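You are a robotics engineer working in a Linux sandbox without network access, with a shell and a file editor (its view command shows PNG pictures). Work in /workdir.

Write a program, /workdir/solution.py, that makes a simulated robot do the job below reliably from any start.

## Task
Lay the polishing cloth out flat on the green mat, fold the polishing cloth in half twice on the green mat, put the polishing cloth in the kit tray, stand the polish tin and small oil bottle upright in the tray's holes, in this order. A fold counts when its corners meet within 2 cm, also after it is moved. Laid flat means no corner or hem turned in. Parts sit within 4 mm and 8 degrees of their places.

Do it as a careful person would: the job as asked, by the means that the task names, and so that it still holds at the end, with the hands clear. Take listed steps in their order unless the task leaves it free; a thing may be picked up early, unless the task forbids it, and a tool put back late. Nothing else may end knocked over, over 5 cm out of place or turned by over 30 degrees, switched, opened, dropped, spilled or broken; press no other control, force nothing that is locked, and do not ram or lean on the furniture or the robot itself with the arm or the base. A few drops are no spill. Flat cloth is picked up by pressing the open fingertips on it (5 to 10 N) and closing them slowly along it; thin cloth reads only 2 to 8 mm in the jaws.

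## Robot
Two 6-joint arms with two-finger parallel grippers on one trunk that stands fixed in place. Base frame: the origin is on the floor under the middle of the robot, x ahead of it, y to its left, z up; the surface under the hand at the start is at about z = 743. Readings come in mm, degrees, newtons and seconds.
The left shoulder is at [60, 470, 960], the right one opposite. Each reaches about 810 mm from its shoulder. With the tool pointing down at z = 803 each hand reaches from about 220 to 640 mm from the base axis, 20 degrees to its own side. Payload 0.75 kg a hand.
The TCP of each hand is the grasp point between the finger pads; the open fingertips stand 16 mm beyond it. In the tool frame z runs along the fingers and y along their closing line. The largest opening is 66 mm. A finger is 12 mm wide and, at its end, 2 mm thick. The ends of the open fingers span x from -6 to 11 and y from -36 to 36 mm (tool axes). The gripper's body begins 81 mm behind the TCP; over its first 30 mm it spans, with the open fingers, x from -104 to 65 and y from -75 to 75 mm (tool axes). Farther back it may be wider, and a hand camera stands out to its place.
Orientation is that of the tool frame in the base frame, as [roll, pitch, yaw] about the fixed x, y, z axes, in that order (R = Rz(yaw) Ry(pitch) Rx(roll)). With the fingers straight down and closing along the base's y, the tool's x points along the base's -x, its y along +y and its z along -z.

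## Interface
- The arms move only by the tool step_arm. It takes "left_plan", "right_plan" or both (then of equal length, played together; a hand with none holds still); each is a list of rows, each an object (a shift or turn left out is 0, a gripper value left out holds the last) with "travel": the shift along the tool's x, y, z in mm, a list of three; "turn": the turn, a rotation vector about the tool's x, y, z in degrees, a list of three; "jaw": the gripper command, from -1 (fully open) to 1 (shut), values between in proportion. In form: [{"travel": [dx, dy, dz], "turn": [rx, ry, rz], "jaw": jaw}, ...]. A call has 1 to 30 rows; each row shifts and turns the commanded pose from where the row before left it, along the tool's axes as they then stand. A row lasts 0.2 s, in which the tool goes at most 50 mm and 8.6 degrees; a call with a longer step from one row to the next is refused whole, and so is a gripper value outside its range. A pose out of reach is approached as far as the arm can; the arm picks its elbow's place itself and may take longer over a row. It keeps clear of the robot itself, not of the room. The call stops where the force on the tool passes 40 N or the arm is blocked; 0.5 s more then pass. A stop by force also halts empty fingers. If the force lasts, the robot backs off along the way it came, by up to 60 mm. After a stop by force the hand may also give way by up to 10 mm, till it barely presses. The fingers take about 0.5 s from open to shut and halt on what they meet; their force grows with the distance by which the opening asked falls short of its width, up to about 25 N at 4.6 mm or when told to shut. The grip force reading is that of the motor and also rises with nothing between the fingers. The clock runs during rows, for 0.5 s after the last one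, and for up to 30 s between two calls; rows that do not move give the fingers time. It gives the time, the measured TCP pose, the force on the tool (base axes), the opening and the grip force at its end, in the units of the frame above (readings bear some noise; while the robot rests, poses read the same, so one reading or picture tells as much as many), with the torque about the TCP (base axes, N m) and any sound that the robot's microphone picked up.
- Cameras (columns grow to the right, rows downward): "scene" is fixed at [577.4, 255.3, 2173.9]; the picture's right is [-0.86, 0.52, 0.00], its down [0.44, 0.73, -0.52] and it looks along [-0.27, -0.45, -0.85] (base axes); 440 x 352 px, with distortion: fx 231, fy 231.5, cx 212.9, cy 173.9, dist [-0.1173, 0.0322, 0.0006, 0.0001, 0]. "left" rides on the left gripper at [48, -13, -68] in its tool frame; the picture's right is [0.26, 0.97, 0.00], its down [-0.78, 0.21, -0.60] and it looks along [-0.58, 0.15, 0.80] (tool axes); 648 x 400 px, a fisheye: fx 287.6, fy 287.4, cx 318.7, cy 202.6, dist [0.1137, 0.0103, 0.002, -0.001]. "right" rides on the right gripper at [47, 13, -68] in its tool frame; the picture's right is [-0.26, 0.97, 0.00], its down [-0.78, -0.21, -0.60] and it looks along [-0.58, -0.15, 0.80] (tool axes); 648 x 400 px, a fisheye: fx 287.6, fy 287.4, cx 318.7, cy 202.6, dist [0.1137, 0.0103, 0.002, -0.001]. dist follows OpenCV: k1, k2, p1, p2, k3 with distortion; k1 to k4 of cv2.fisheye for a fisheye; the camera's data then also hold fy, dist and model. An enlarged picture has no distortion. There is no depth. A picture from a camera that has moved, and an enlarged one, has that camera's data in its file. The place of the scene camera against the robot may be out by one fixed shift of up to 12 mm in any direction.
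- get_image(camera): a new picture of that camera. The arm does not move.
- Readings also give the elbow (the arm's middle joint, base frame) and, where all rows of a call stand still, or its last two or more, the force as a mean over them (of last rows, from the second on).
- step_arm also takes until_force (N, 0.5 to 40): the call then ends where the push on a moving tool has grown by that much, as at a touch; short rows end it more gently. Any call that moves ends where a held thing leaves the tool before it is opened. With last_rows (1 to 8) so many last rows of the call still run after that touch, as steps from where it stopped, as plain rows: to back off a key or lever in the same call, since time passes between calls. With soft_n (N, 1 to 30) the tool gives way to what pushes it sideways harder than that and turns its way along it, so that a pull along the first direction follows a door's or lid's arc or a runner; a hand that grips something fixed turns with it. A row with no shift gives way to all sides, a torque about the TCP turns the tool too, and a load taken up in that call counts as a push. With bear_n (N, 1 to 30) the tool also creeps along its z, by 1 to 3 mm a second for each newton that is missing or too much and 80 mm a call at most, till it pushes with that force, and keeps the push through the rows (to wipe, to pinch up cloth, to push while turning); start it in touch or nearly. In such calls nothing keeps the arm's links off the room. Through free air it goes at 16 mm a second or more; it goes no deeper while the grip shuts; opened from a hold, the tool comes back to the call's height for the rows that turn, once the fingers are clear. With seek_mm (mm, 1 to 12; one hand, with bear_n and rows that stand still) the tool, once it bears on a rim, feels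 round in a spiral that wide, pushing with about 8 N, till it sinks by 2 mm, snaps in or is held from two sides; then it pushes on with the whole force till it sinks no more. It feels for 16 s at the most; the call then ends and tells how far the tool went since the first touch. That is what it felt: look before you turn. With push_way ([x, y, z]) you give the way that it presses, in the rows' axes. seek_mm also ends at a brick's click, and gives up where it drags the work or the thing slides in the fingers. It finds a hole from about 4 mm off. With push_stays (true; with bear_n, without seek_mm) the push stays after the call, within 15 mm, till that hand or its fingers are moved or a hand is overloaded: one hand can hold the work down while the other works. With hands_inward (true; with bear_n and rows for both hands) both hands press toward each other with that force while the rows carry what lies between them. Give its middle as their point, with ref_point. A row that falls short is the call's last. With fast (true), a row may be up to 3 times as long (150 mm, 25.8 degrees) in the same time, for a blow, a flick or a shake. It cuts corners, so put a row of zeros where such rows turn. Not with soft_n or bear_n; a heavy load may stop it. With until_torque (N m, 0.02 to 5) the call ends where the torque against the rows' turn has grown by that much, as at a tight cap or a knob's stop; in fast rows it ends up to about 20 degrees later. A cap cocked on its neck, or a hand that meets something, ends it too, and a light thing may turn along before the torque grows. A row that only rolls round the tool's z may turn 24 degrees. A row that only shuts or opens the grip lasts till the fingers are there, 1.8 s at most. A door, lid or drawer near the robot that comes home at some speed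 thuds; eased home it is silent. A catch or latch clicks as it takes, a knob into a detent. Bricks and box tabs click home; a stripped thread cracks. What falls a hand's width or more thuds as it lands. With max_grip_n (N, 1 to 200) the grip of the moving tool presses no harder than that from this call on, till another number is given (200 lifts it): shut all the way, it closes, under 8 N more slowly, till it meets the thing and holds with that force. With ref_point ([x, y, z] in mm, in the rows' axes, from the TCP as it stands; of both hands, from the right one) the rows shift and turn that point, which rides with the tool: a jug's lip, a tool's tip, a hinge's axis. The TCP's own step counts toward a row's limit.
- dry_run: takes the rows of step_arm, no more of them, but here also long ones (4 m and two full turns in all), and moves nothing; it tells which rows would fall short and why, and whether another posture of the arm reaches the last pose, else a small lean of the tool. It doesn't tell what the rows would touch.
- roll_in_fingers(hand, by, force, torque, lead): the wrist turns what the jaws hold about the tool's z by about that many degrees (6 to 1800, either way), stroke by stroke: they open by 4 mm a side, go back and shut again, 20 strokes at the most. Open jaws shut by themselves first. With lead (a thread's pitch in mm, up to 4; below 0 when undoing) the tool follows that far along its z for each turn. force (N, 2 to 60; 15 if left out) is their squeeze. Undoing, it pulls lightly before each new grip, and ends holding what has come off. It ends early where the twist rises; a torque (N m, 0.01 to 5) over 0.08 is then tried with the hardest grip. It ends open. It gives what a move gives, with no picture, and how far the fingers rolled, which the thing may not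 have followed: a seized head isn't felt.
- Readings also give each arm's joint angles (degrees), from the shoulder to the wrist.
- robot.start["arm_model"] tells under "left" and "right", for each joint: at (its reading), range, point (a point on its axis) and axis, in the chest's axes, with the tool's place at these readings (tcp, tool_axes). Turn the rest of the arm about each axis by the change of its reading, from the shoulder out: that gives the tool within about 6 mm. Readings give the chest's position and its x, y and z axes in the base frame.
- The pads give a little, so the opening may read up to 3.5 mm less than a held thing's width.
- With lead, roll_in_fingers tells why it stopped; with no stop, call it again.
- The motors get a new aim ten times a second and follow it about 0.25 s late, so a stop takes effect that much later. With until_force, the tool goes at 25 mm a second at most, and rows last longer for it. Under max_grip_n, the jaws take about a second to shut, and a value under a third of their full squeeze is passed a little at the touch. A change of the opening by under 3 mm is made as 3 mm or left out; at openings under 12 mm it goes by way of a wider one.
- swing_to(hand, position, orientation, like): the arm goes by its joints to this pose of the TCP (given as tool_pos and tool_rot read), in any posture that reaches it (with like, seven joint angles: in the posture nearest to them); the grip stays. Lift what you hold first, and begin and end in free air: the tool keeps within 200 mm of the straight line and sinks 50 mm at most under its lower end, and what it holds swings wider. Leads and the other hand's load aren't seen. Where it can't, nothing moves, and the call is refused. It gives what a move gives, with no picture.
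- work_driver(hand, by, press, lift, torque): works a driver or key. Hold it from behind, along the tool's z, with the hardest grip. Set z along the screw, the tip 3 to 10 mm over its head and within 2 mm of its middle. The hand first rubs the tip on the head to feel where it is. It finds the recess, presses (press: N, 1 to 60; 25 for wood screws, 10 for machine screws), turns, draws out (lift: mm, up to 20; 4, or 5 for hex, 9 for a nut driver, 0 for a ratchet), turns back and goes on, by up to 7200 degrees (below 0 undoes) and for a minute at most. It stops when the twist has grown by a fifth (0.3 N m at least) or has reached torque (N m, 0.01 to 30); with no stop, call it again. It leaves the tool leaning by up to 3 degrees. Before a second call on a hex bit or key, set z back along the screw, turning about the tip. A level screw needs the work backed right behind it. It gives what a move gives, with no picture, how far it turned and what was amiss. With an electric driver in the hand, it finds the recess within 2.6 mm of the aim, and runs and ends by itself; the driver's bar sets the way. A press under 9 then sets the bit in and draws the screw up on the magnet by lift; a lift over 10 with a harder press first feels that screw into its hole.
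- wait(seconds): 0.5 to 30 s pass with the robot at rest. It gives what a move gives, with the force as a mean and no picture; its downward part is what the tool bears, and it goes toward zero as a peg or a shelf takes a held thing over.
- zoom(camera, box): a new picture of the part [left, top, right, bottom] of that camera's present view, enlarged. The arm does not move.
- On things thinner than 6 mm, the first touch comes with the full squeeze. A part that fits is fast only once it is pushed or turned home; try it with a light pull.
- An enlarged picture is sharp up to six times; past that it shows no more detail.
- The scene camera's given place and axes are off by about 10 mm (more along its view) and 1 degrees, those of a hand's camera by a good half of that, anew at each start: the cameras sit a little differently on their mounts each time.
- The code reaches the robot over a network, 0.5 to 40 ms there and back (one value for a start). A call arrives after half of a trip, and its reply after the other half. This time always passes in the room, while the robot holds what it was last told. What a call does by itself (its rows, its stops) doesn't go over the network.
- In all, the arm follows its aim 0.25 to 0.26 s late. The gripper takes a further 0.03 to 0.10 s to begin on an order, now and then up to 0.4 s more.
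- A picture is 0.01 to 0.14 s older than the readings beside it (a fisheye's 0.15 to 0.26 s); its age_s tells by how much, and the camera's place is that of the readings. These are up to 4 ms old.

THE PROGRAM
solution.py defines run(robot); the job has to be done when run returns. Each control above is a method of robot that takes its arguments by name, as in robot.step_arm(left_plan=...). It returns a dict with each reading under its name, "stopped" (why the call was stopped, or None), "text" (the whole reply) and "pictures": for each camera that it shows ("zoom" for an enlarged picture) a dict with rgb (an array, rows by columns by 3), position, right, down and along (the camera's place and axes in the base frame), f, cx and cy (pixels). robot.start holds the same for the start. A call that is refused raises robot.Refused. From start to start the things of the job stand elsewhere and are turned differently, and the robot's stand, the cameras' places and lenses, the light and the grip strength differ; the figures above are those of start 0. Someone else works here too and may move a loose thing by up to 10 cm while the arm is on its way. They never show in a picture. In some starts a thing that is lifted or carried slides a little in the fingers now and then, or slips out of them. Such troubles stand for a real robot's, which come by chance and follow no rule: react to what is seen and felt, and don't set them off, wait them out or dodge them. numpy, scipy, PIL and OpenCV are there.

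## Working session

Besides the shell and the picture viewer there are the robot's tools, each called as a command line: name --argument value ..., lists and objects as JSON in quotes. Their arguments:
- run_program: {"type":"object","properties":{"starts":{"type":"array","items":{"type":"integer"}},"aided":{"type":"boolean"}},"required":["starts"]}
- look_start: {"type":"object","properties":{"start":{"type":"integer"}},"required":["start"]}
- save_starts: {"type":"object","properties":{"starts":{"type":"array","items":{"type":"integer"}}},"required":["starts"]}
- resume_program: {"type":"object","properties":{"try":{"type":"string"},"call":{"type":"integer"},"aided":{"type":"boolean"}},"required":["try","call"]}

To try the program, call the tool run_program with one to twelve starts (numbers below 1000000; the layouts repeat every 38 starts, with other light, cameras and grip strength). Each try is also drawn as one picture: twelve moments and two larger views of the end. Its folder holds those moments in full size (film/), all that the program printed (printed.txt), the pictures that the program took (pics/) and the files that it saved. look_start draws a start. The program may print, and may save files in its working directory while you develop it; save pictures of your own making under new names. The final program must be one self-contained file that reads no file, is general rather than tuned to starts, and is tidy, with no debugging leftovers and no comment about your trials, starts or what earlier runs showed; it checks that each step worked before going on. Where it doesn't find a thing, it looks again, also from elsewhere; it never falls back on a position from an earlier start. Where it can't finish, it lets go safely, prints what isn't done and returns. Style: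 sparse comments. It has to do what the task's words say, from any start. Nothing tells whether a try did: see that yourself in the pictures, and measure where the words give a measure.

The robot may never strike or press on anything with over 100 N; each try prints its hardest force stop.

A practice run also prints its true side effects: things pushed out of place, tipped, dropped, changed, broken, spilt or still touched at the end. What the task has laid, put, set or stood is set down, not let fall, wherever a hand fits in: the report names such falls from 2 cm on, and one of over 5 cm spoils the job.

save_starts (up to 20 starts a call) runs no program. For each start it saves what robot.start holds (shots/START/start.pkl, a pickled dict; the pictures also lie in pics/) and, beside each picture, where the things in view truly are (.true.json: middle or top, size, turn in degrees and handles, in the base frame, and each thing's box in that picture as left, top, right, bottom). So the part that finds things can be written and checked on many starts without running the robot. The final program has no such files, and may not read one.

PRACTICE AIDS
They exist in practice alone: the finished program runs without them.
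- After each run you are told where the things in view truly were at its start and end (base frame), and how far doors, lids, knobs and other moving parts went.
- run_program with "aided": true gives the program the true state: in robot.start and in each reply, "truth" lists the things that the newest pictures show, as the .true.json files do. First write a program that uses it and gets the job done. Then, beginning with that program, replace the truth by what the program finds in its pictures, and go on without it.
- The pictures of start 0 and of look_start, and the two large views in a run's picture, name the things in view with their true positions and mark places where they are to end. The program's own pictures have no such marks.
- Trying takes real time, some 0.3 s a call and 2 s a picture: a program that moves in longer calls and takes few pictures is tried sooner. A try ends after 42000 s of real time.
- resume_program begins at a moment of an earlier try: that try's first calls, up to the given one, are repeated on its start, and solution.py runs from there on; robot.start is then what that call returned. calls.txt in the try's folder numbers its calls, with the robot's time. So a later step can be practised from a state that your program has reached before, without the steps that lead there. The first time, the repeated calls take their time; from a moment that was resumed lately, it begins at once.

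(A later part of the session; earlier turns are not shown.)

```bash
cd /workdir; cat src/f_cloth.py
```

```text
# ---------------------------------------------------------------- handling the cloth

# a pinch: how far its middle lies inside the edge, the jaws' gap before and after, and the force on the mat
Bite = collections.namedtuple("Bite", "depth gap hold press")
HEM = Bite(2.5, 20.0, 0.0, 7.0)
TOP_LAYER = Bite(20.0, 30.0, 0.0, 4.0)
ONE_LAYER = Bite(13.0, 31.0, 0.0, 3.5)
TWO_LAYERS = Bite(17.0, 55.0, 6.0, 6.0)
ALL_LAYERS = Bite(9.0, 46.0, 0.0, 10.0)
# a fold: its pinch, the bearing from the lower half to the upper, the hands' tilts, the crease's shift toward
# the lower half, and the place and bearing with which it ends
Fold = collections.namedtuple("Fold", "bite lengthwise tilts lead centre turn")


def bar_poses(rows, grips):
    """Poses of hands that hold the ends of a line; rows: x, y, z, bearing, length, pitch."""
    rows = np.reshape(rows, (-1, 6))
    turns = rot_z(rows[:, 3]) @ turn_about(0, rows[:, 5])
    return {hand: frame(rows[:, :3] + SIDE[hand] * rows[:, 4:5] / 2 * turns[:, :, 0], turns @ grips[hand])
            for hand in HANDS}


class ClothWork:
    """Looks at the cloth, spreads it, folds it and packs it."""

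    TRIES = 16
    PITCH = -35
    PACK_PITCH = -35
    # how far from a corner its hem is pinched
    EAR = 28.0
    # the skew left in the open cloth, since the bottom layer falls back a little in the second fold
    BIAS = 4.0
    # the way of a crease that is laid down with all layers trailing taut: distance from its place, height
    DESCENT = [(235, 180), (232, 152), (172, 135), (130, 121), (72, 88), (35, 58), (10, 30), (0, 11)]

    def __init__(self, rig):
        self.rig = rig
        self.arms = rig.arms
        self.extent = box_of((0, 0), MAT_HALF - 40)
        self.side = 1 if rig.front[1] > 0 else -1
        self.place = self.best_place()
        strip = np.clip(rig.front + [-5, -42 * self.side], [100, 175] - MAT_HALF, MAT_HALF - [100, 175])
        self.folds = (Fold(ONE_LAYER, 0, (6, -6), 0, strip, 0),
                      Fold(TWO_LAYERS, 90 * self.side, 24 * self.side + np.array([12, -12]), -2,
                           rig.front + [10, -35 * self.side], 20 * self.side))
        self.bite = HEM

    def survey(self):
        """The cloth as both hands see it."""
        rig = self.rig
        for spare in (2, 1, 0):
            poses = {hand: arm.home for hand, arm in self.arms.items()}
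            for hand in ("right", "left", "right"):
                pose = rig.lookout(hand, self.extent, partner=poses[OTHER[hand]])
                poses[hand] = poses[hand] if pose is None else pose
            rig.swing(poses, dict.fromkeys(HANDS, FULL_GAP))
            views = {hand: rig.look(hand) for hand in HANDS}
            centre = self.extent.mean(0)
            sheets = {hand: ClothMap(view, centre) for hand, view in views.items()}
            if min(sheet.area for sheet in sheets.values()) < 3000:
                self.extent = box_of(centre / 2, MAT_HALF + 60)
                continue
            aimed, self.extent = self.extent, hull_of(Patch(list(sheets.values())).ring, 15)
            missed = max(rig.hidden(hand, poses[hand][None], self.extent, self.arms[OTHER[hand]].goal) for hand in HANDS)
            if missed == 0 or norm(hull_of(aimed, 0) - self.extent).mean() < 25 or not spare:
                return Patch([ClothMap(rig.zoom(hand, views[hand], hull_of(sheet.points(), 25)), centre)
                              for hand, sheet in sheets.items()])
        raise Failure("the polishing cloth was not found")

    def pinch_options(self, hand, point, inward, turn=0.0, tilt=None):
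        """The poses for a pinch at a point with the jaws closing along inward, and their costs.

        The wrist is to have room for a turn afterwards. With a tilt asked for, the jaws keep square and level."""
        arm, yaw = self.arms[hand], bearing(inward) - 90
        skew, roll, leeway = (30, 1.5, 45) if tilt is None else (0, 0, 15)
        flips, skews, tilts = (a.ravel() for a in np.meshgrid([1, -1], np.arange(-skew, skew + 1, 10), np.arange(-42, 43, 6)))
        yaws = yaw + 90 * (1 - flips) + skews
        points = point + 4 * np.sign(tilts)[:, None] * heading(yaws)
        poses = frame(np.c_[points, 1 + 6 * np.abs(np.sin(np.radians(tilts)))],
                      rot_vec(at(roll * heading(yaw), 0)) @ rot_z(yaws) @ rot_y(180 - tilts))
        twists = wrap(yaws - arm.outward(point)) + np.c_[[0, turn + arm.outward(point) + SIDE[hand] * 55]]
        spare = arm.high[1] - arm.solve(poses)[:, 1]
        costs = ((flips * tilts - (tilt or 0)) / leeway) ** 2 + (skews / 35) ** 2 + ((twists / 160) ** 8).sum(0)
        costs += (np.maximum(12 - spare, 0) / 16) ** 2
        ok = self.rig.clear_above(hand, poses) & (spare > 1.5)
        return poses[ok], costs[ok]

    def best_option(self, aims):
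        """The cost and the poses of the best pinch by one hand or both; no poses if there is none."""
        poses, costs = zip(*(self.pinch_options(hand, *aim) for hand, aim in aims.items()))
        total = sum(np.ix_(*costs))
        picks = np.unravel_index(np.argsort(total, None)[:3000], total.shape)
        ok = np.ones(len(picks[0]), bool)
        if len(aims) == 2:
            ok = self.rig.apart({hand: self.arms[hand].solve(T)[i] for hand, T, i in zip(aims, poses, picks)}) > 10
        if not ok.any():
            return np.inf, None
        best = tuple(i[np.argmax(ok)] for i in picks)
        return total[best], {hand: T[i] for hand, T, i in zip(aims, poses, best)}

    def pinch(self, poses, edges, ways, bite):
        """Presses the open fingertips on hems and closes them, so that each hand holds some cloth.

        Each hand has a point of its edge and the way inward, or a corner and also the way along the hem.
        A hand that fails tries again with a deeper bite."""
        rig, empty, gap = self.rig, dict(poses), bite.gap

        def above(height):
            return {hand: shifted(T, height * UP) for hand, T in empty.items()}

        rig.withdraw([hand for hand in HANDS if hand not in poses])
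        rig.swing(above(65), dict.fromkeys(poses, gap))
        for deeper, roll in ((0, 0), (1, 3), (3, -3), (5, 1)):
            gap += deeper
            for hand, pose in empty.items():
                edge, inward = self.find_edge(hand, edges[hand], ways[hand]), ways[hand][0]
                options = frame(pose[:3, 3] + at(edge - edges[hand] + deeper / 2 * inward, 0),
                                rot_vec(at(-roll * perp(inward), 0)) @ pose[:3, :3] @ rot_y([0, 4, -4, 8, -8]))
                margins = self.arms[hand].margin(shifted(options, at(4 * inward, 0)))
                if margins.max() < -1:
                    raise Failure("a hem was out of reach")
                empty[hand], edges[hand] = options[np.argmax(np.minimum(margins, 2))], edge
            rig.move(above(16), 70, dict.fromkeys(empty, gap), rest=1, close=True)
            rig.trim(empty)
            rig.move(above(0), 30, close=True)
            self.scoop(empty, ways, gap, bite.hold, bite.press)
            empty = {hand: T for hand, T in empty.items() if self.arms[hand].gap < 0.9}
            if not empty:
                break
            rig.move({hand: shifted(self.arms[hand].target, -12 * UP) for hand in empty}, 50, close=True)
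            rig.jaws(empty, [14, gap])
            rig.move({hand: [above(12)[hand], above(55)[hand]] for hand in empty}, 80, close=True)
        if empty or not self.holding(poses):
            raise Failure("the fingers did not take the cloth")

    def scoop(self, poses, ways, gap, hold, press):
        """Closes the jaws on the mat with the inner fingers all but standing still, and lifts the hands a little."""
        rig, share = self.rig, np.arange(1, 13) / 12
        strides = {hand: at(0.4 * gap * T[:2, 1] * np.round(T[:2, 1] @ ways[hand][0]), 0) for hand, T in poses.items()}
        joints = {hand: self.arms[hand].solve(np.array([shifted(T, k * strides[hand]) for k in share])) for hand, T in poses.items()}
        rig.jaws(poses, [gap] * 2, [press / 2, press])
        rig.follow(joints, dict.fromkeys(poses, gap + (hold - gap) * share[1::2].repeat(2)), press)
        rig.jaws(poses, [hold] * 3, [press, press, 0])
        rig.move({hand: shifted(T, strides[hand] + 20 * UP) for hand, T in poses.items()}, 60, close=True)

    def rub(self, ways, gaps):
        """Presses the fingertips on the cloth and takes them through these poses and gaps."""
        rig = self.rig

        def above(height, row=0):
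            return {hand: shifted(way[row], height * UP) for hand, way in ways.items()}

        rig.swing(above(50), dict.fromkeys(ways, gaps[0]))
        rig.move(above(16), 70, rest=1, close=True)
        rig.trim(ways)
        rig.move(above(0), 30, close=True)
        rig.jaws(ways, [gaps[0]] * 2, [2.5, 5])
        rig.follow({hand: self.arms[hand].solve(way) for hand, way in ways.items()}, dict.fromkeys(ways, gaps), 5)
        rig.move(above(50, -1), 70, close=True)

    def stroke(self, poses, ends, inwards):
        """Pins the cloth with the inner fingertips, smooths it out with the outer ones, and presses these on the ends."""
        ways, gaps, rolls = {}, np.r_[10:65:6, 64, 64, 64, 64], np.r_[8:3.2:10j, 3.2, 0.5, 0.5, 0.5]
        for hand, T in poses.items():
            sense = np.sign(T[:2, 1] @ inwards[hand])
            turns = rot_vec(np.outer(sense * rolls, at(perp(T[:2, 1]), 0))) @ T[:3, :3]
            pin = at(ends[hand] + sense * (gaps[-1] + 7) * T[:2, 1], T[2, 3])
            ways[hand] = frame(pin - sense * 0.55 * gaps[:, None] * turns[:, :, 1], turns)
        self.rub(ways, gaps)

    def stretch(self, patch):
        """Draws the ends of the open cloth's shorter diagonal apart, and toward their places on the mat."""
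        skew = patch.skew + self.BIAS * self.side
        corners = dict(zip(HANDS, sorted(patch.corners[int(skew > 0)::2], key=lambda corner: -corner[1])))
        gain, aims, slides = abs(skew) / 2 + 4.3, {}, {}
        limit = 30 * (self.misfits(patch)[1] > 0.7)
        for hand, corner in corners.items():
            half = (corner - corners[OTHER[hand]]) / 2
            slides[hand] = np.clip(self.place + norm(half) * unit(np.sign(half)) - corner, -limit, limit) + gain * unit(half)
            aims[hand] = corner - 45 * unit(half) + slides[hand] / 2, perp(unit(half))
        _, poses = self.best_option(aims)
        if poses:
            self.rub({hand: np.array([shifted(T, at(share * slides[hand], 0)) for share in np.r_[-0.5:0.5:7j, 0.5]])
                      for hand, T in poses.items()}, np.full(8, 20))

    def smooth(self, corners, ways):
        """Strokes out the kinks that pinches leave beside corners."""
        for ear, slant in ((self.EAR, 0), (7, 0.6)):
            ends = {hand: corners[hand] + ear * ways[hand][1] for hand in corners}
            inwards = {hand: unit([1, slant] @ ways[hand]) for hand in corners}
            _, poses = self.best_option({hand: (ends[hand] + 36 * inwards[hand], inwards[hand]) for hand in corners})
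            if poses:
                self.stroke(poses, ends, inwards)

    def find_edge(self, hand, guess, ways):
        """The hem or corner below a hand, where its own camera shows it; else the guess."""
        sheet = ClothMap(self.rig.look(hand), guess)
        corner = sheet.corner(guess, ways, 20) if len(ways) == 2 else None
        guess = guess if corner is None else corner
        return guess + (sheet.border(guess + 24 * sum(ways[1:]), ways[0], 20) or 0) * ways[0]

    def holding(self, hands=HANDS):
        return all(0.3 < self.arms[hand].gap < 15 for hand in hands)

    def carry(self, ways, speed, ease=True):
        """Takes the hands, with the cloth in them, along their ideal ways."""
        poses = self.rig.steer(ways)
        for _ in range(5):
            stop = self.rig.move(poses, speed, ease=ease)
            # the robot also reports a loss where cloth merely settles in the jaws
            if "left the tool" not in stop or not self.holding(ways):
                break
            done = np.argmin(sum(norm((T - self.arms[hand].pose)[:, :3, 3]) for hand, T in poses.items()))
            poses = {hand: T[done:] for hand, T in poses.items()}
        if stop or not self.holding(ways):
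            raise Failure("the cloth slipped, or an arm was stopped")

    def attempt(self, step, *arguments):
        """Runs a step and leaves the hands free, whatever comes of it; tells whether it worked."""
        try:
            step(*arguments)
            return True
        except Failure as failure:
            print("Trying again:", failure)
            return False
        finally:
            self.let_down()

    def let_down(self):
        """Draws what the hands still hold out on the mat, and frees them."""
        holders = [hand for hand in HANDS if self.holding([hand])]
        shut = [hand for hand in HANDS if hand not in holders and self.arms[hand].gap < 15]
        if shut:
            self.rig.jaws(shut, [HEM.gap])
        if holders:
            self.rig.withdraw([hand for hand in HANDS if hand not in holders])
            points = np.array([self.arms[hand].target[:3, 3] for hand in holders])
            middle = points.mean(0)
            end = self.place + [np.ptp(points[:, 0]) / 2 - 90, 170 * np.mean([SIDE[hand] for hand in holders])]
            shift = at((end - middle[:2]) * min(middle[2] / 250, 1), 15 - middle[2])
            with contextlib.suppress(Failure):
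                self.carry({hand: shifted(self.arms[hand].target, shift) for hand in holders}, 120)
            self.release(holders, -np.eye(2)[0] * (middle[2] > 50))
        if holders or shut:
            self.extent = box_of((0, 0), MAT_HALF - 40)

    def release(self, hands, onward):
        """Opens the jaws, keeping the lower fingertip at its height, and draws them off the cloth."""
        rig = self.rig
        poses = {hand: self.arms[hand].target for hand in hands}
        gaps = np.array([14, 20, 26, 26, 26])
        rig.follow({hand: self.arms[hand].solve(np.array([shifted(T, at(onward * gap / 5, 1 + gap / 2 * abs(T[2, 1]))) for gap in gaps]))
                    for hand, T in poses.items()}, dict.fromkeys(hands, gaps))
        rig.move(rig.steer({hand: [shifted(self.arms[hand].target, at(26 * onward, z)) for z in (3, 60)] for hand in hands}), 70, close=True)

    def best_place(self):
        """The place on the mat for the open cloth's middle from which the hands best take its far corners."""
        free, wanted = MAT_HALF - CLOTH / 2 - [20, 16], self.rig.front - [15, 22 * self.side]

        def cost(place):
            options = [self.pinch_options(hand, place + [CLOTH / 2 + slack, SIDE[hand] * (CLOTH / 2 - self.EAR)], heading(180))
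                       for hand in HANDS for slack in (-4, 8)]
            return norm(place - wanted) / 100 + min(sum(costs.min(initial=5) for _, costs in options), 9)

        return min(np.clip(wanted, -free, free) + np.outer(np.arange(0, 90, 15), [0, -self.side]), key=cost)

    @property
    def bar(self):
        """The line between the hands, as a row for bar_poses."""
        left, right = (self.arms[hand].target[:3, 3] for hand in HANDS)
        return np.r_[(left + right) / 2, 90 + wrap(bearing(left - right) - 90), norm(left - right), 0]

    def hem_pinch(self, views, shunned, bite, flip):
        """The pinch of the best stretch of hem at both ends, how the hands sit on it, and its length.

        With flip, the cloth is to come down on its other face."""
        choices = []
        for spots in views:
            first, last, length, worth = spots.runs()
            fresh = np.prod([1 - 0.6 * (norm(spots.points - p) < 15) for p in [(1e3, 1e3), *shunned]], 0)
            ease = {hand: fresh * np.interp(norm(spots.points - arm.root), [590, 660, 715], [1, 0.85, 0])
                    for hand, arm in self.arms.items()}
            for sense, ends in ((1, (first, last)), (-1, (last, first)))[int(flip):]:
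                turns = wrap(90 - bearing(spots.points[ends[0]] - spots.points[ends[1]]))
                score = worth * ease["left"][ends[0]] * ease["right"][ends[1]] * np.interp(np.abs(turns), [0, 95, 120], [1, 0.85, 0])
                for _ in range(5):
                    k = np.argmax(score)
                    holds = {hand: spots.hold(i[k], sense * SIDE[hand]) for hand, i in zip(HANDS, ends)}
                    choices.append((score[k], sense, holds, length[k]))
                    score = score * (np.abs(first - first[k]) + np.abs(last - last[k]) > 8)
        for score, sense, holds, length in sorted(choices, key=lambda choice: -choice[0]):
            edges, ways = ({hand: hold[k] for hand, hold in holds.items()} for k in (0, 1))
            yaws = {hand: bearing(sense * perp(ways[hand][0])) for hand in HANDS}
            cost, poses = self.best_option({
                hand: (edges[hand] + [bite.depth, self.EAR][:len(ways[hand])] @ ways[hand], ways[hand][0], wrap(90 - yaw))
                for hand, yaw in yaws.items()})
            if cost < 2.5 and score > 0.02:
                return (poses, edges, ways, bite), {hand: rot_z(-yaws[hand]) @ T[:3, :3] for hand, T in poses.items()}, length
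        return None

    def lay_out(self, pinch, grips, length):
        """Hangs the cloth by a hem, draws that taut, and lays the cloth down toward the robot."""
        self.pinch(*pinch)
        end = self.place - [CLOTH / 2 - 16, 0]
        first, span = self.bar, max(min(length, 270) - 20, self.bar[4] - 10)
        aside = max(abs(end[1] - arm.root[1]) for arm in self.arms.values()) - span / 2
        reach = np.sqrt(np.interp(span, [120, 250], [720, 755]) ** 2 - aside ** 2)
        start = np.array([min(end[0] + 410, self.arms["left"].root[0] + reach), end[1]])
        top = np.r_[start, CLOTH + 35, 90, span, 0]
        share = np.linspace(0, 1, 9)[1:, None] ** [1.8, 1, 0.7, 1, 1, 1]
        self.carry(bar_poses(first + share * (top - first), grips), 150)
        taut = span
        while span < taut + 10 and span < 400:
            span += 22
            self.carry(bar_poses([*top[:4], span, 0], grips), 60, False)
            taut = norm((self.arms["left"].pose - self.arms["right"].pose)[:3, 3])
        hang = np.hypot(CLOTH, CLOTH - min(taut + 20, CLOTH)) + max(taut - CLOTH, 0) / 2
        way = [(start[0] - 5, min(hang + 5, top[2]), 0), (start[0] - 100, hang - 45, 0), (end[0] + 55, 32, -35), (end[0], 11, -35)]
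        self.carry(bar_poses([(x, end[1], z, 90, taut + 2, pitch) for x, z, pitch in way], grips), 110)
        self.release(HANDS, np.array([-1.0, 0.0]))
        self.extent = box_of(self.place, [CLOTH / 2 + 15] * 2)

    def corner_pinch(self, views, shunned):
        """The best pinch by one hand, at a corner if there is one."""
        choices = []
        for spots, (hand, arm) in itertools.product(views, self.arms.items()):
            score = (0.02 + spots.grade) * (0.3 + ndimage.maximum_filter1d(spots.corner, 11, mode="wrap"))
            score *= np.prod([1 - 0.6 * (norm(spots.points - p) < 15) for p in [(1e3, 1e3), *shunned]], 0)
            score *= np.interp(norm(spots.points - arm.root), [400, 590, 700], [1, 0.9, 0])
            for i in np.argsort(-score)[:12:4]:
                _, poses = self.best_option({hand: (spots.points[i] + HEM.depth * spots.inward[i], spots.inward[i])})
                if poses:
                    choices.append((score[i], hand, poses[hand], spots.points[i], spots.inward[[i]]))
        if not choices:
            raise Failure("the polishing cloth is out of reach")
        return max(choices, key=lambda choice: choice[0])[1:]

    def trail(self, hand, pose, edge, ways, bite):
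        """Hangs the cloth from one hand and draws it out along the mat, to bring other hems to light."""
        arm = self.arms[hand]
        self.pinch({hand: pose}, {hand: edge}, {hand: ways}, bite)
        points = [at(edge, 250), at(arm.root + 700 * unit(self.place + [40, 0] - arm.root), 440),
                  at(self.place + [-90, SIDE[hand] * 150], 75)]
        self.carry({hand: [hand_pose(p, arm.outward(p)) for p in points]}, 150)

    def unpack(self, patch, tray):
        """Takes the cloth out of the tray again, by its top layer."""
        corner = np.argmax(patch.hemmed + np.roll(patch.hemmed, 1))
        point = patch.centre + 0.55 * (patch.corners[corner] - patch.centre)
        inside = np.clip((apply(np.linalg.inv(tray), at(point, 0)) - WELL)[:2], 50 - WELL_HALF, WELL_HALF - 50)
        point = apply(tray, WELL + at(inside, TRAY_FLOOR + 5))
        hand = self.rig.nearer(point)
        yaw = self.arms[hand].outward(point)
        with self.rig.touching("tray"):
            self.trail(hand, hand_pose(point, yaw), point[:2], heading([yaw + 90]), TOP_LAYER)

    def turn_out(self, patch):
        """Pushes up a corner that lies turned in."""
        k = np.argmax(patch.blunt)
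        inward = unit(patch.centre - patch.corners[k])
        end = patch.corners[k] + (1.4 * patch.stray - 33) * inward
        hand = HANDS[int(inward[1] > 0)]
        _, poses = self.best_option({hand: (end + 36 * inward, inward)})
        if poses:
            self.rig.withdraw([OTHER[hand]])
            self.stroke(poses, {hand: end}, {hand: inward})

    def neaten(self, patch):
        """Smooths the corners of the open cloth and pulls it square; returns it as it then lies."""
        if patch.stray > 22:
            self.attempt(self.turn_out, patch)
        for way in (heading(0), heading(180)):
            self.attempt(self.smooth, *patch.hem_ends(way))
        for _ in range(5):
            if max(self.misfits(patch)) > 1:
                self.attempt(self.stretch, patch)
            patch = self.survey()
            if max(self.misfits(patch)) < 1 or patch.unevenness > 1.5:
                break
        return patch

    def misfits(self, patch):
        """Two numbers that are below 1 if the open cloth lies square, and in its place."""
        return abs(patch.skew + self.BIAS * self.side) / 4.5, (np.abs(patch.corners - self.place).max() - CLOTH / 2) / 24

    def spread(self):
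        """Works the cloth till it lies flat on the mat."""
        shunned, areas = [], []
        for attempt in range(self.TRIES):
            patch = self.survey()
            is_open = patch.area > 0.93 * CLOTH ** 2 and patch.unevenness < 4.5
            if is_open and patch.blunt.max() < max(patch.stray, 12):
                patch = self.neaten(patch)
            flat = patch.unevenness < 1 + 0.03 * attempt
            if flat and (np.abs(patch.ring) < MAT_HALF + 3).all():
                return patch
            views = [Spots(*patch.sheets), Spots(*patch.sheets[::-1])]
            areas.append(patch.area / CLOTH ** 2)
            stuck = len(areas) > 2 and max(areas[-2:]) < min(areas[-3] + 0.04, 0.75)
            plan = None if stuck else self.hem_pinch(views, shunned, self.bite, is_open and not flat)
            if plan is None:
                plan = self.corner_pinch(views, shunned)
                self.attempt(self.trail, *plan, HEM)
                areas, shunned = [], [*shunned, plan[2]]
            elif self.attempt(self.lay_out, *plan):
                shunned = []
            else:
                areas, shunned = [], [*shunned, *plan[0][1].values()]
            self.bite = HEM
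        raise Failure("the polishing cloth could not be laid flat")

    def take_crease(self, patch, fold):
        """Pinches the cloth at both ends of the crease to be; returns how the hands sit on it."""
        side = np.argmax(patch.inward @ heading(fold.lengthwise))
        lengthwise = perp(unit(patch.inward[side - 1] - patch.inward[side - 3]))
        edges, ways = ({hand: values[side - 2 + SIDE[hand]] for hand in HANDS}
                       for values in (patch.middles - fold.lead * patch.inward[side], patch.inward[:, None]))
        _, poses = self.best_option({hand: (edges[hand] + fold.bite.depth * ways[hand][0], lengthwise, fold.turn - fold.lengthwise, tilt)
                                     for hand, tilt in zip(HANDS, fold.tilts)})
        if not poses:
            raise Failure("the middle of the cloth is out of reach")
        self.pinch(poses, edges, ways, fold.bite)
        return {hand: rot_z(-self.bar[3]) @ T[:3, :3] for hand, T in poses.items()}

    def layer_lengths(self, first, grips):
        """Lifts the second crease a little; tells how far each of the four layers reaches from it, bottom first."""
        self.carry(bar_poses((*first[:2], 65, *first[3:]), grips), 70)
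        hand = HANDS[int(self.side > 0)]
        grip = self.arms[hand].pose[:2, 3]
        sheet, ends = ClothMap(self.rig.look(hand, learn=False), grip), []
        for sense in (-1, 1):
            ways = np.array([sense * heading(first[3] - 90), SIDE[hand] * heading(first[3])])
            ends += list((sheet.tips(grip + 110 * ways[0], ways)[:2] - grip) @ ways[0])[::-sense]
        return np.array(ends)

    def lay_fold(self, first, grips, fold):
        """Lifts the crease till the halves hang side by side, and lays them down; returns the cloth as it then lies."""
        rows = [(*fold.centre + (short - CLOTH / 4 + 16) * heading(fold.turn), z, 90 + fold.turn, first[4] + 1, self.PITCH) for short, z in self.DESCENT]
        for row in ((*first[:2], 185, *first[3:]), rows[0]):
            self.carry(bar_poses(row, grips), 90)
            self.rig.pause(1.0)
        self.carry(bar_poses(rows[1:], grips), 60)
        self.release(HANDS, -1.5 * heading(fold.turn))
        self.extent = box_of(fold.centre, np.abs(rot_z(fold.turn)[:2, :2]) @ [CLOTH / 4, first[4] / 2] + 30)
        self.bite = TOP_LAYER
        return self.survey()

    def pack(self, patch, tray):
        """Draws the folded cloth by the middle of its last fold over the tray's rim into the well."""
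        rig, well = self.rig, apply(tray, WELL)[:2]
        hand = rig.nearer(well)
        side = np.argmax(patch.inward[:, 0])
        edge, inward = patch.middles[side], patch.inward[side]
        _, poses = self.best_option({hand: (edge + ALL_LAYERS.depth * inward, inward, 90, 0)})
        if not poses:
            raise Failure("the folded cloth is out of reach")
        self.pinch(poses, {hand: edge}, {hand: inward[None]}, ALL_LAYERS)
        grip = rot_z(-bearing(-inward)) @ self.arms[hand].target[:3, :3]
        across = tray[:2, 1] * np.sign(tray[:2, 1] @ (well - patch.centre))
        bends = np.array([patch.centre, patch.centre - 70 * inward, well - 0.85 * norm(well - patch.centre) * across, well - 120 * across, well])
        track = BPoly(bends[:, None], [0, 1])
        share = np.linspace(0, 1, 12)[1:]
        ahead = unit(track(share, 1))
        points = track(share) + (norm(edge - patch.centre) - 24) * ahead
        runs, marks = (points - points[-1]) @ across, [-450, -255, -175, -60, 0]
        heights = np.interp(runs, marks, [30, 57, 105, 100, TRAY_FLOOR + 16])
        # with the fingertips leading, the layers stay equally taut
        pitches = np.interp(runs, marks, [-15, *[self.PACK_PITCH] * 3, -15])
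        with rig.touching("tray"):
            try:
                self.carry({hand: frame(np.c_[points, heights], rot_z(bearing(ahead)) @ rot_y(pitches) @ grip)}, 120)
            finally:
                self.release([hand], 0.4 * across)

    def in_tray(self, tray):
        """The cloth as it lies in the tray, or None."""
        well = apply(tray, WELL)
        hand = self.rig.nearer(well)
        self.rig.withdraw([OTHER[hand]])
        view = self.rig.inspect(hand, box_of(well, WELL_HALF))
        sheet = view and ClothMap(view, well)
        return Patch([sheet]) if sheet and sheet.area > 3000 else None
```

```bash
cd /workdir; cat dev/hook.py; cat dev/e38.py; cat dev/t106.py | head -60
```

```text
# ======== development hooks (never part of the final program)
import pickle, time, os, sys, traceback
np.set_printoptions(precision=1,suppress=True,linewidth=200)
class Spy:
    def __init__(s,robot):
        s.r=robot; s.start=robot.start; s.Refused=robot.Refused; s.last=dict(robot.start); s.n=0; s.f=open('log.txt','w'); s.t0=time.time(); s.rig=None; s.mat=None
        os.makedirs('v',exist_ok=True); s.note_truth(robot.start)
    def note_truth(s,r):
        for t in r.get('truth',[]):
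            if t['name']=='green mat': s.mat=np.array(t['top'])
            if t['name']=='kit tray' and 'top' in t and s.mat is None: s.mat=np.array(t['top'])+[79,385,-2]
    def __getattr__(s,name):
        def f(**k):
            try: r=getattr(s.r,name)(**k)
            except s.Refused as e: s.log('STOP refused',name,e); raise
            s.n+=1; s.last.update(r); s.note_truth(r)
            if name in('get_image','zoom'): s.pic=list(r['pictures'].values())[0]
            if r.get('stopped'): s.log('STOP',name,r['stopped'][:60])
            if 'out of reach' in r.get('text',''): s.log('STOP short',r['text'].split('out of reach')[1][30:130])
            return r
        return f
    def log(s,*a): print('[%d t%.0f r%.0f]'%(s.n,s.last.get('clock',0),time.time()-s.t0),*a,file=s.f,flush=True)
    def truth(s,name='polishing cloth',key='own_corners'):
        for t in s.last.get('truth',[]):
            if t['name']==name and key in t:
                v=np.array(t[key]); return v-s.mat if v.ndim and v.shape[-1]==3 and key!='size' else v
SPY=None
def log(*a): SPY.log(*a)
def _dump(kind,hand,view):
    p={k:v for k,v in SPY.pic.items() if k!='rgb'}
    cv2.imwrite('v/%04d_%s.png'%(SPY.n,hand),view.rgb[...,::-1])
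    pickle.dump(dict(p=p,pose=view.pose,cast=view.cast,hand=hand,kind=kind,truth=SPY.last.get('truth'),mat=SPY.mat,arms={h:(a.pose,a.gap,a.eye) for h,a in SPY.rig.arms.items()},stack=[f.name for f in traceback.extract_stack()[-7:-2]]),open('v/%04d_%s.pkl'%(SPY.n,hand),'wb'))
_look,_zoom=Rig.look,Rig.zoom
def look_(self,hand,*a,**k):
    arm=self.arms[hand]; before=arm.pose@arm.eye; n=len(self.calibration.shots[hand]); tip=np.linalg.inv(arm.eye)
    v=_look(self,hand,*a,**k); _dump('look',hand,v)
    d=((v.pose-before)@tip)[:3,3]
    if VERB or norm(d)>3 and n>6: log('look',hand,'learnt' if len(self.calibration.shots[hand])>n else 'NOT learnt',d)
    return v
def zoom_(self,hand,*a,**k):
    v=_zoom(self,hand,*a,**k); _dump('zoom',hand,v); return v
Rig.look,Rig.zoom=look_,zoom_
VERB=False
def checkpoint(rig,tag,**extra):
    d={k:v for k,v in rig.__dict__.items() if k!='robot'}
    pickle.dump((d,SPY.n,SPY.mat,SPY.start,extra),open('ck_%d.pkl'%SPY.n,'wb')); log('CHECKPOINT',tag)
def begin(robot,ck=None):
    global SPY
    SPY=Spy(robot)
    if ck is None: rig=Rig(SPY); extra={}
    else:
        d,SPY.n,SPY.mat,SPY.start,extra=_Un(open('/workdir/runs/'+ck,'rb')).load()
        rig=Rig.__new__(Rig); rig.__dict__.update(d); rig.robot=SPY
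        for a in rig.arms.values():
            if not hasattr(a,'posture'): a.posture=list(robot.start.get(a.hand+'_joint angles',SPY.start[a.hand+'_joint angles']))
            if not hasattr(a,'low'): a.low=np.maximum(a.limits[:,0]+4,[-120,-30,32,-100,14,-168]); a.high=np.minimum(a.limits[:,1]-2,[120,70,165,100,124,168])
            if not hasattr(a,'bias'): a.bias=np.zeros(6); a.command=a.command-a.SAG*a.burden(a.goal); a.lead=np.sign(a.lead)
    SPY.rig=rig; SPY.extra=extra
    return rig
class _Un(pickle.Unpickler):
    def find_class(s,m,n): return globals()[n] if n in globals() and isinstance(globals()[n],type) and not m.startswith(('numpy','scipy')) else super().find_class(m,n)
import types as _t
_m=_t.ModuleType('devmod'); sys.modules['devmod']=_m
for _k,_v in list(globals().items()):
    if isinstance(_v,type) and _v.__module__==Rig.__module__ and _v is not Rig: _v.__module__='devmod'; setattr(_m,_k,_v)
Rig.__module__='devmod'; _m.Rig=Rig
def snap(tag='',c=(0,0,60),half=(270,270,80)):
    """scene zoom for my own eyes"""
    p=SPY.start['pictures']['scene']; T=SPY.rig.arms['left'].base@camera_frame(p)
    u=Lens(p).pixels(apply(np.linalg.inv(T),np.array(c)+np.array(list(itertools.product((-1,1),repeat=3)))*half))
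    m=u.mean(0); u=m+(u-m)*.72
    r=SPY.zoom(camera='scene',box=[int(x) for x in (*np.maximum(u.min(0),0),*np.minimum(u.max(0),[440,352]))])
    os.makedirs('s',exist_ok=True); cv2.imwrite('s/%04d_%s.png'%(SPY.n,tag),r['pictures']['zoom']['rgb'][...,::-1])
    t=SPY.truth()
    log('snap',tag,None if t is None else t.astype(int).tolist(),SPY.truth(key='lies_open'),'gaps',[a.gap for a in SPY.rig.arms.values()])
def true_things(rig):
    for t in SPY.start.get('truth',[]):
        if 'foot_top_z' in t and t['name'] in('polish tin','small oil bottle'): rig.things[t['name']]=((np.array(t['centre'])-SPY.mat)[:2],np.array(t['size'][:2])/2,t['foot_top_z'][1]-743)
    rig.things['tray']=(np.array([-40,-385.]),np.array([143,104.]),27)
def guarded(f):
    def run(robot):
        try: f(robot)
        except Exception as e:
            log(traceback.format_exc()); print('EXC',repr(e)[:200])
    return run
def traced(cls,name,fmt=None):
    f=getattr(cls,name)
    def g(self,*a,**k):
        r=f(self,*a,**k); log('fold' if name[:4]=='fold' else name,fmt(self,r,*a) if fmt else r); return r
    setattr(cls,name,g)
def gaps_(): return [a.gap for a in SPY.rig.arms.values()]
def yt(T): return T[:3,3].astype(int).tolist(),int(bearing(-T[:2,0])),int(np.degrees(np.arccos(-T[2,2])))
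traced(ClothWork,'pinch',lambda s,r,P,*a:(r,gaps_(),[(h[0],*yt(T)) for h,T in P.items()],'W'+''.join(str(len(w)) for w in a[1].values())))
traced(ClothWork,'lay_out',lambda s,r,*a:(r,int(a[-1]),int(s.bar[4]),gaps_()))
traced(ClothWork,'trail')
traced(Rig,'jaws',lambda s,r,H,*a:[(h[0],(s.arms[h].pose-s.arms[h].target)[:3,3],s.arms[h].force.round(),s.arms[h].gap,SPY.last[h+'_grip_force']) for h in H])
def ps(P): return 'u%.2f'%P.unevenness,P.sides.round(),'b',P.blunt.round(),'r%.0f s%.0f a%.2f k%.0f'%(P.ragged,P.stray,P.area/CLOTH**2,P.skew),(P.hemmed*100).round()
_send=Rig.send
def send_(self,joints,*a,**k):
    r=_send(self,joints,*a,**k)
    with open('send.pkl','ab') as f:
        for h in joints:
            m=self.arms[h]; pickle.dump(dict(n=SPY.n,h=h,cmd=m.command,q=m.joints,goal=m.goal,lead=m.lead,F=m.force,gap=m.gap,T=m.target,P=m.pose,stop=r,rows=np.array(joints[h]),by=[x.name for x in traceback.extract_stack()[-7:-1]]),f)
    return r
Rig.send=send_
_pi=Patch.__init__
def pi_(s,*a,**k): _pi(s,*a,**k); t=SPY.truth(); s.sheets[0].view.rgb.shape[:2]!=(400,648) and log('patch',*ps(s),None if t is None else t.astype(int).tolist(),SPY.truth(key='lies_open'))
Patch.__init__=pi_
_rel=ClothWork.release
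def rel_(s,hands,*a,**k):
    if SNAP:
        for h in hands: s.rig.look(h,False)
    return _rel(s,hands,*a,**k)
ClothWork.release=rel_; SNAP=True
_feas=Rig.feasible
def feas_(s,poses,slack=0.0):
    ok=_feas(s,poses,slack)
    if slack and not np.all(ok):
        J={h:s.arms[h].solve(T) for h,T in poses.items()}; i=np.argmin(ok)
        log('INFEASIBLE rows',np.flatnonzero(~ok),'of',len(ok),'apart %.0f'%s.apart(J).min(),[(h,T[i,:3,3],J[h][i],'m%.0f r%.0f'%(s.arms[h].margin(T).min(),s.room(h,J[h]).min())) for h,T in poses.items()])
    return ok
Rig.feasible=feas_
_cl=climb; QS=[0]
def climb(*a): r=_cl(*a); QS.append(round(float(r[1]),2)); return r
def tf(part):
    t=SPY.truth(part.name,'centre'); return None if t is None else (t-[0,0,part.height/2],SPY.truth(part.name,'tilt'))
traced(Part,'find',lambda s,r,*a:(s.name,r,QS[-1],tf(s)))
_ft=fit_tray
def fit_tray(*a): r=_ft(*a); log('tray',r[0][:2,3],'%.1f q%.2f'%(bearing(r[0][:2,0]),r[1])); return r
traced(Rig,'settle',lambda s,r,h,T,*a:(s.arms[h].pose-T)[:3,3])
traced(Rig,'seek',lambda s,r,h:(s.arms[h].pose[:3,3],SPY.last['text'][:300]))
for _n in('grasp','carry','set_down','insert'): traced(KitWork,_n,lambda s,r,h,*a:(h,r,s.arms[h].gap,s.arms[h].pose[:3,3],s.arms[h].force))
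traced(KitWork,'seated')
traced(ClothWork,'find_edge',lambda s,r,h,g,*w:(h,r-g)); traced(ClothWork,'pack',lambda s,r,*a:r)
traced(ClothWork,'unpack'); traced(ClothWork,'stroke')
import glob
def run_no(): return max(int(os.path.basename(d)[:3]) for d in glob.glob('/workdir/runs/[0-9]*') if os.path.exists(d+'/film.png'))+1
def peek(rig,hand,point,yaw,slant,dist=200,half=45):
    arm=rig.arms[hand]; point=at(point,3)
    for dy in (0,10,-10,20,-20,30,-30):
        for row in (90,60,120):
            T=rig.viewpoint(hand,point,dist,yaw+dy,slant,row)
            if rig.feasible({hand:T}) and T[2,3]>28:
                rig.swing({hand:T},{hand:FULL_GAP}); return rig.zoom(hand,rig.look(hand),np.vstack([ring_of(point,half,z) for z in(0,15)]))
    log('nopeek',yaw,slant)
_pause=Rig.pause
def pause_(s,t):
    _pause(s,t)
    if t==1.0 and 'truth' in SPY.start:
        SPY.get_image(camera='scene'); C=SPY.truth(); l,r=(a.pose[:3,3] for a in s.arms.values()); b=unit((l-r)[:2])
        if C is not None: C=C-(l+r)/2; log('hang',np.c_[C[:,:2]@-perp(b),C[:,:2]@b,C[:,2]].round().astype(int).tolist(),'dz %.0f'%(l-r)[2],gaps_())
Rig.pause=pause_
def rebuild(robot,s):
    global SPY
    SPY=Spy(robot); SPY.start=pickle.load(open('/workdir/shots/%d/start.pkl'%s,'rb')); rig=SPY.rig=Rig(SPY); SPY.get_image(camera='scene'); rig.pause(.5); rig.anchor(HANDS)
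    c=rig.calibration; c.state[:2]=(-SPY.mat[:2]-c.STAND[:2])/300; c.assign(c.state); rig.calibrate(); K=KitWork(rig); K.locate(TIN,BOTTLE); K.locate_tray(); return rig
_bo=ClothMap.border
def bo_(s,p,i,r):
    v=_bo(s,p,i,r)
    if r==40: log('shorts',None if v is None else round(3.5-v,1))
    return v
ClothMap.border=bo_
def mis(strip=False):
    C=SPY.truth(); C=C[:,:2] if strip else C; d=np.sort(norm(C[:,None]-C),1); return d[:,1].max() if strip else d.max()
def note(tag): SPY.get_image(camera='scene'); log('at_'+tag,SPY.truth().tolist())
_r2=ClothWork.release; WATCH=[0]
def r2(s,*a):
    if WATCH[0]: note('down')
    _r2(s,*a)
ClothWork.release=r2
def cycle_(W,K,P,rng):
    rig=W.rig; V=rng.integers(0,2,4); log('variant','A'+''.join(c[v] for c,v in zip(('pP','iI','hH','kK'),V)))
    f=W.folds[0]; W.PITCH=-35; g=W.take_crease(P,f); P=W.lay_fold(W.bar,g,f)
    if V[1] and mis(True)<15:
        note('raw'); corners,ways=P.hem_ends(heading(0)); ends={h:corners[h]+7*ways[h][1] for h in HANDS}; inw={h:unit([1,.6]@ways[h]) for h in HANDS}
        _,poses=W.best_option({h:(ends[h]+36*inw[h],inw[h]) for h in HANDS})
        if poses: W.stroke(poses,ends,inw); P=W.survey()
    checkpoint(rig,'strip',P=P)
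    if mis(True)>15: return
    f=W.folds[1]; f=f._replace(bite=f.bite._replace(hold=[5.7,6.7][V[2]])); W.PITCH=[-35,-48][V[0]]
    g=W.take_crease(P,f); first=W.bar; E=W.layer_lengths(first,g); log('lengths',E.round(1).tolist()); log('at_tent',SPY.truth().tolist())
    WATCH[0]=1
    try: P=W.lay_fold(first,g,f)
    finally: WATCH[0]=0
    checkpoint(rig,'packet',P=P,tray=K.tray)
    if mis()>30: return
    K.locate_tray(); W.PACK_PITCH=[-35,-20][V[3]]; W.attempt(W.pack,P,K.tray)
    P=W.in_tray(K.tray); c,ways=P.open_corner(heading(90),W.side); rig.inspect('right',box_of(c,[30,30]),42); checkpoint(rig,'packed',P=P,tray=K.tray)
    if SPY.n<LAST: W.bite=HEM; W.unpack(P,K.tray)
LAST=900
@guarded
def run(robot):
    global SNAP
    SNAP=False
    rig=begin(robot); rig.calibrate(); K=KitWork(rig); K.locate(TIN,BOTTLE); K.locate_tray(); W=ClothWork(rig); W.TRIES=10
    rng=np.random.default_rng(int(robot.start['left_tool_pos'][0]*10))
    while SPY.n<LAST:
      try:
        P=W.spread(); checkpoint(rig,'flat',P=P); W.attempt(cycle_,W,K,P,rng)
      except Failure as e: log('FAILURE',e); break
    rig.withdraw()
# hanging folds: per cycle, skew, gaps, hang offsets, strip offsets, packet stagger
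from off import *
import re,ast
def cycles(f):
    out=[]; last=None; c=None
    for l in open(f):
        m=re.match(r'\[(\d+) t\d+ r\d+\] (\w+) ?(.*)',l)
        if not m: continue
        n,k,r=m.groups(); T=re.search(r'\[\[.*\]\]',r)
        if k=='patch' and T: last=np.array(ast.literal_eval(T[0]),float)
        if k=='CHECKPOINT' and r.strip()=='flat': c=dict(flat=last,n=int(n),hang=[],gaps=[],var='',ns={},open=True); out.append(c); continue
        if c is None: continue
        if k[:3]=='at_' or k=='lengths': c[k]=np.array(ast.literal_eval(r))
        if k=='variant': c['var']=r
        if k=='CHECKPOINT': c[r.strip()]=last; c['ns'][r.strip()]=int(n)
        if k=='hang': c['hang'].append(np.array(ast.literal_eval(T[0]),float)); c['gaps'].append(ast.literal_eval(re.findall(r'\[[\d., ]+\]',r)[-1]))
    return out
def fm(v): return ' '.join('%3d'%round(x) for x in v)
def order(C0):
    far=np.argsort(C0[:,0])[2:]; near=np.argsort(C0[:,0])[:2]
    return far[np.argsort(-C0[far,1])],near[np.argsort(-C0[near,1])]
if __name__=='__main__':
  R=[]
  for f in sorted(sum([glob.glob('/workdir/runs/%s*/log.txt'%p) for p in sys.argv[1].split(',')],[])):
    run=f.split('/')[-2]; m=1 if rig_of(run).front[1]>0 else -1
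    for c in cycles(f):
        C0=c['flat']; A,B=order(C0); s='%s %-8s %4d m%+d k%3.0f '%(c['var'],run.replace('start',''),c['n'],m,norm(C0[A[0]]-C0[B[1]])-norm(C0[A[1]]-C0[B[0]]))
        if len(c['hang'])>1: H=c['hang'][0]; s+='g%.1f %.1f h'%tuple(c['gaps'][0])+fm(H[B,2]-H[A,2])
        if 'strip' in c:
            C=c['strip']; u=unit((C[B[0]]-C[B[1]])[:2]); d=C[A]-C[B]; s+=' |x'+fm(-d[:,:2]@perp(u))+' y'+fm(d[:,:2]@u)+' z'+fm(d[:,2])+' S%3.0f'%norm(d).max()
        if 'packet' in c:
            C=c['packet']; b=c['var'][:1]=='B'; i=int((m>0)!=b); L=[A[i],B[i],B[1-i],A[1-i]]; D=C[L]; t=0 if b else 20*m; E=D[:,:2]-D[:,:2].mean(0)
            s+=' |g%.1f %.1f '%tuple(c['gaps'][-1])+fm(E@heading(t))+' :'+fm(E@heading(t+90)*(m if b else -m))+' :'+fm(D[:,2])+' M%3.0f'%norm(D[:,None]-D).max()
            if 'packed' in c: D=c['packed'][L]; s+=' |'+fm(D[:,1]-D[:,1].mean())+' T%3.0f'%norm(D[:,None]-D).max()
        R.append(s)
  print('\n'.join(sorted(R)))
```

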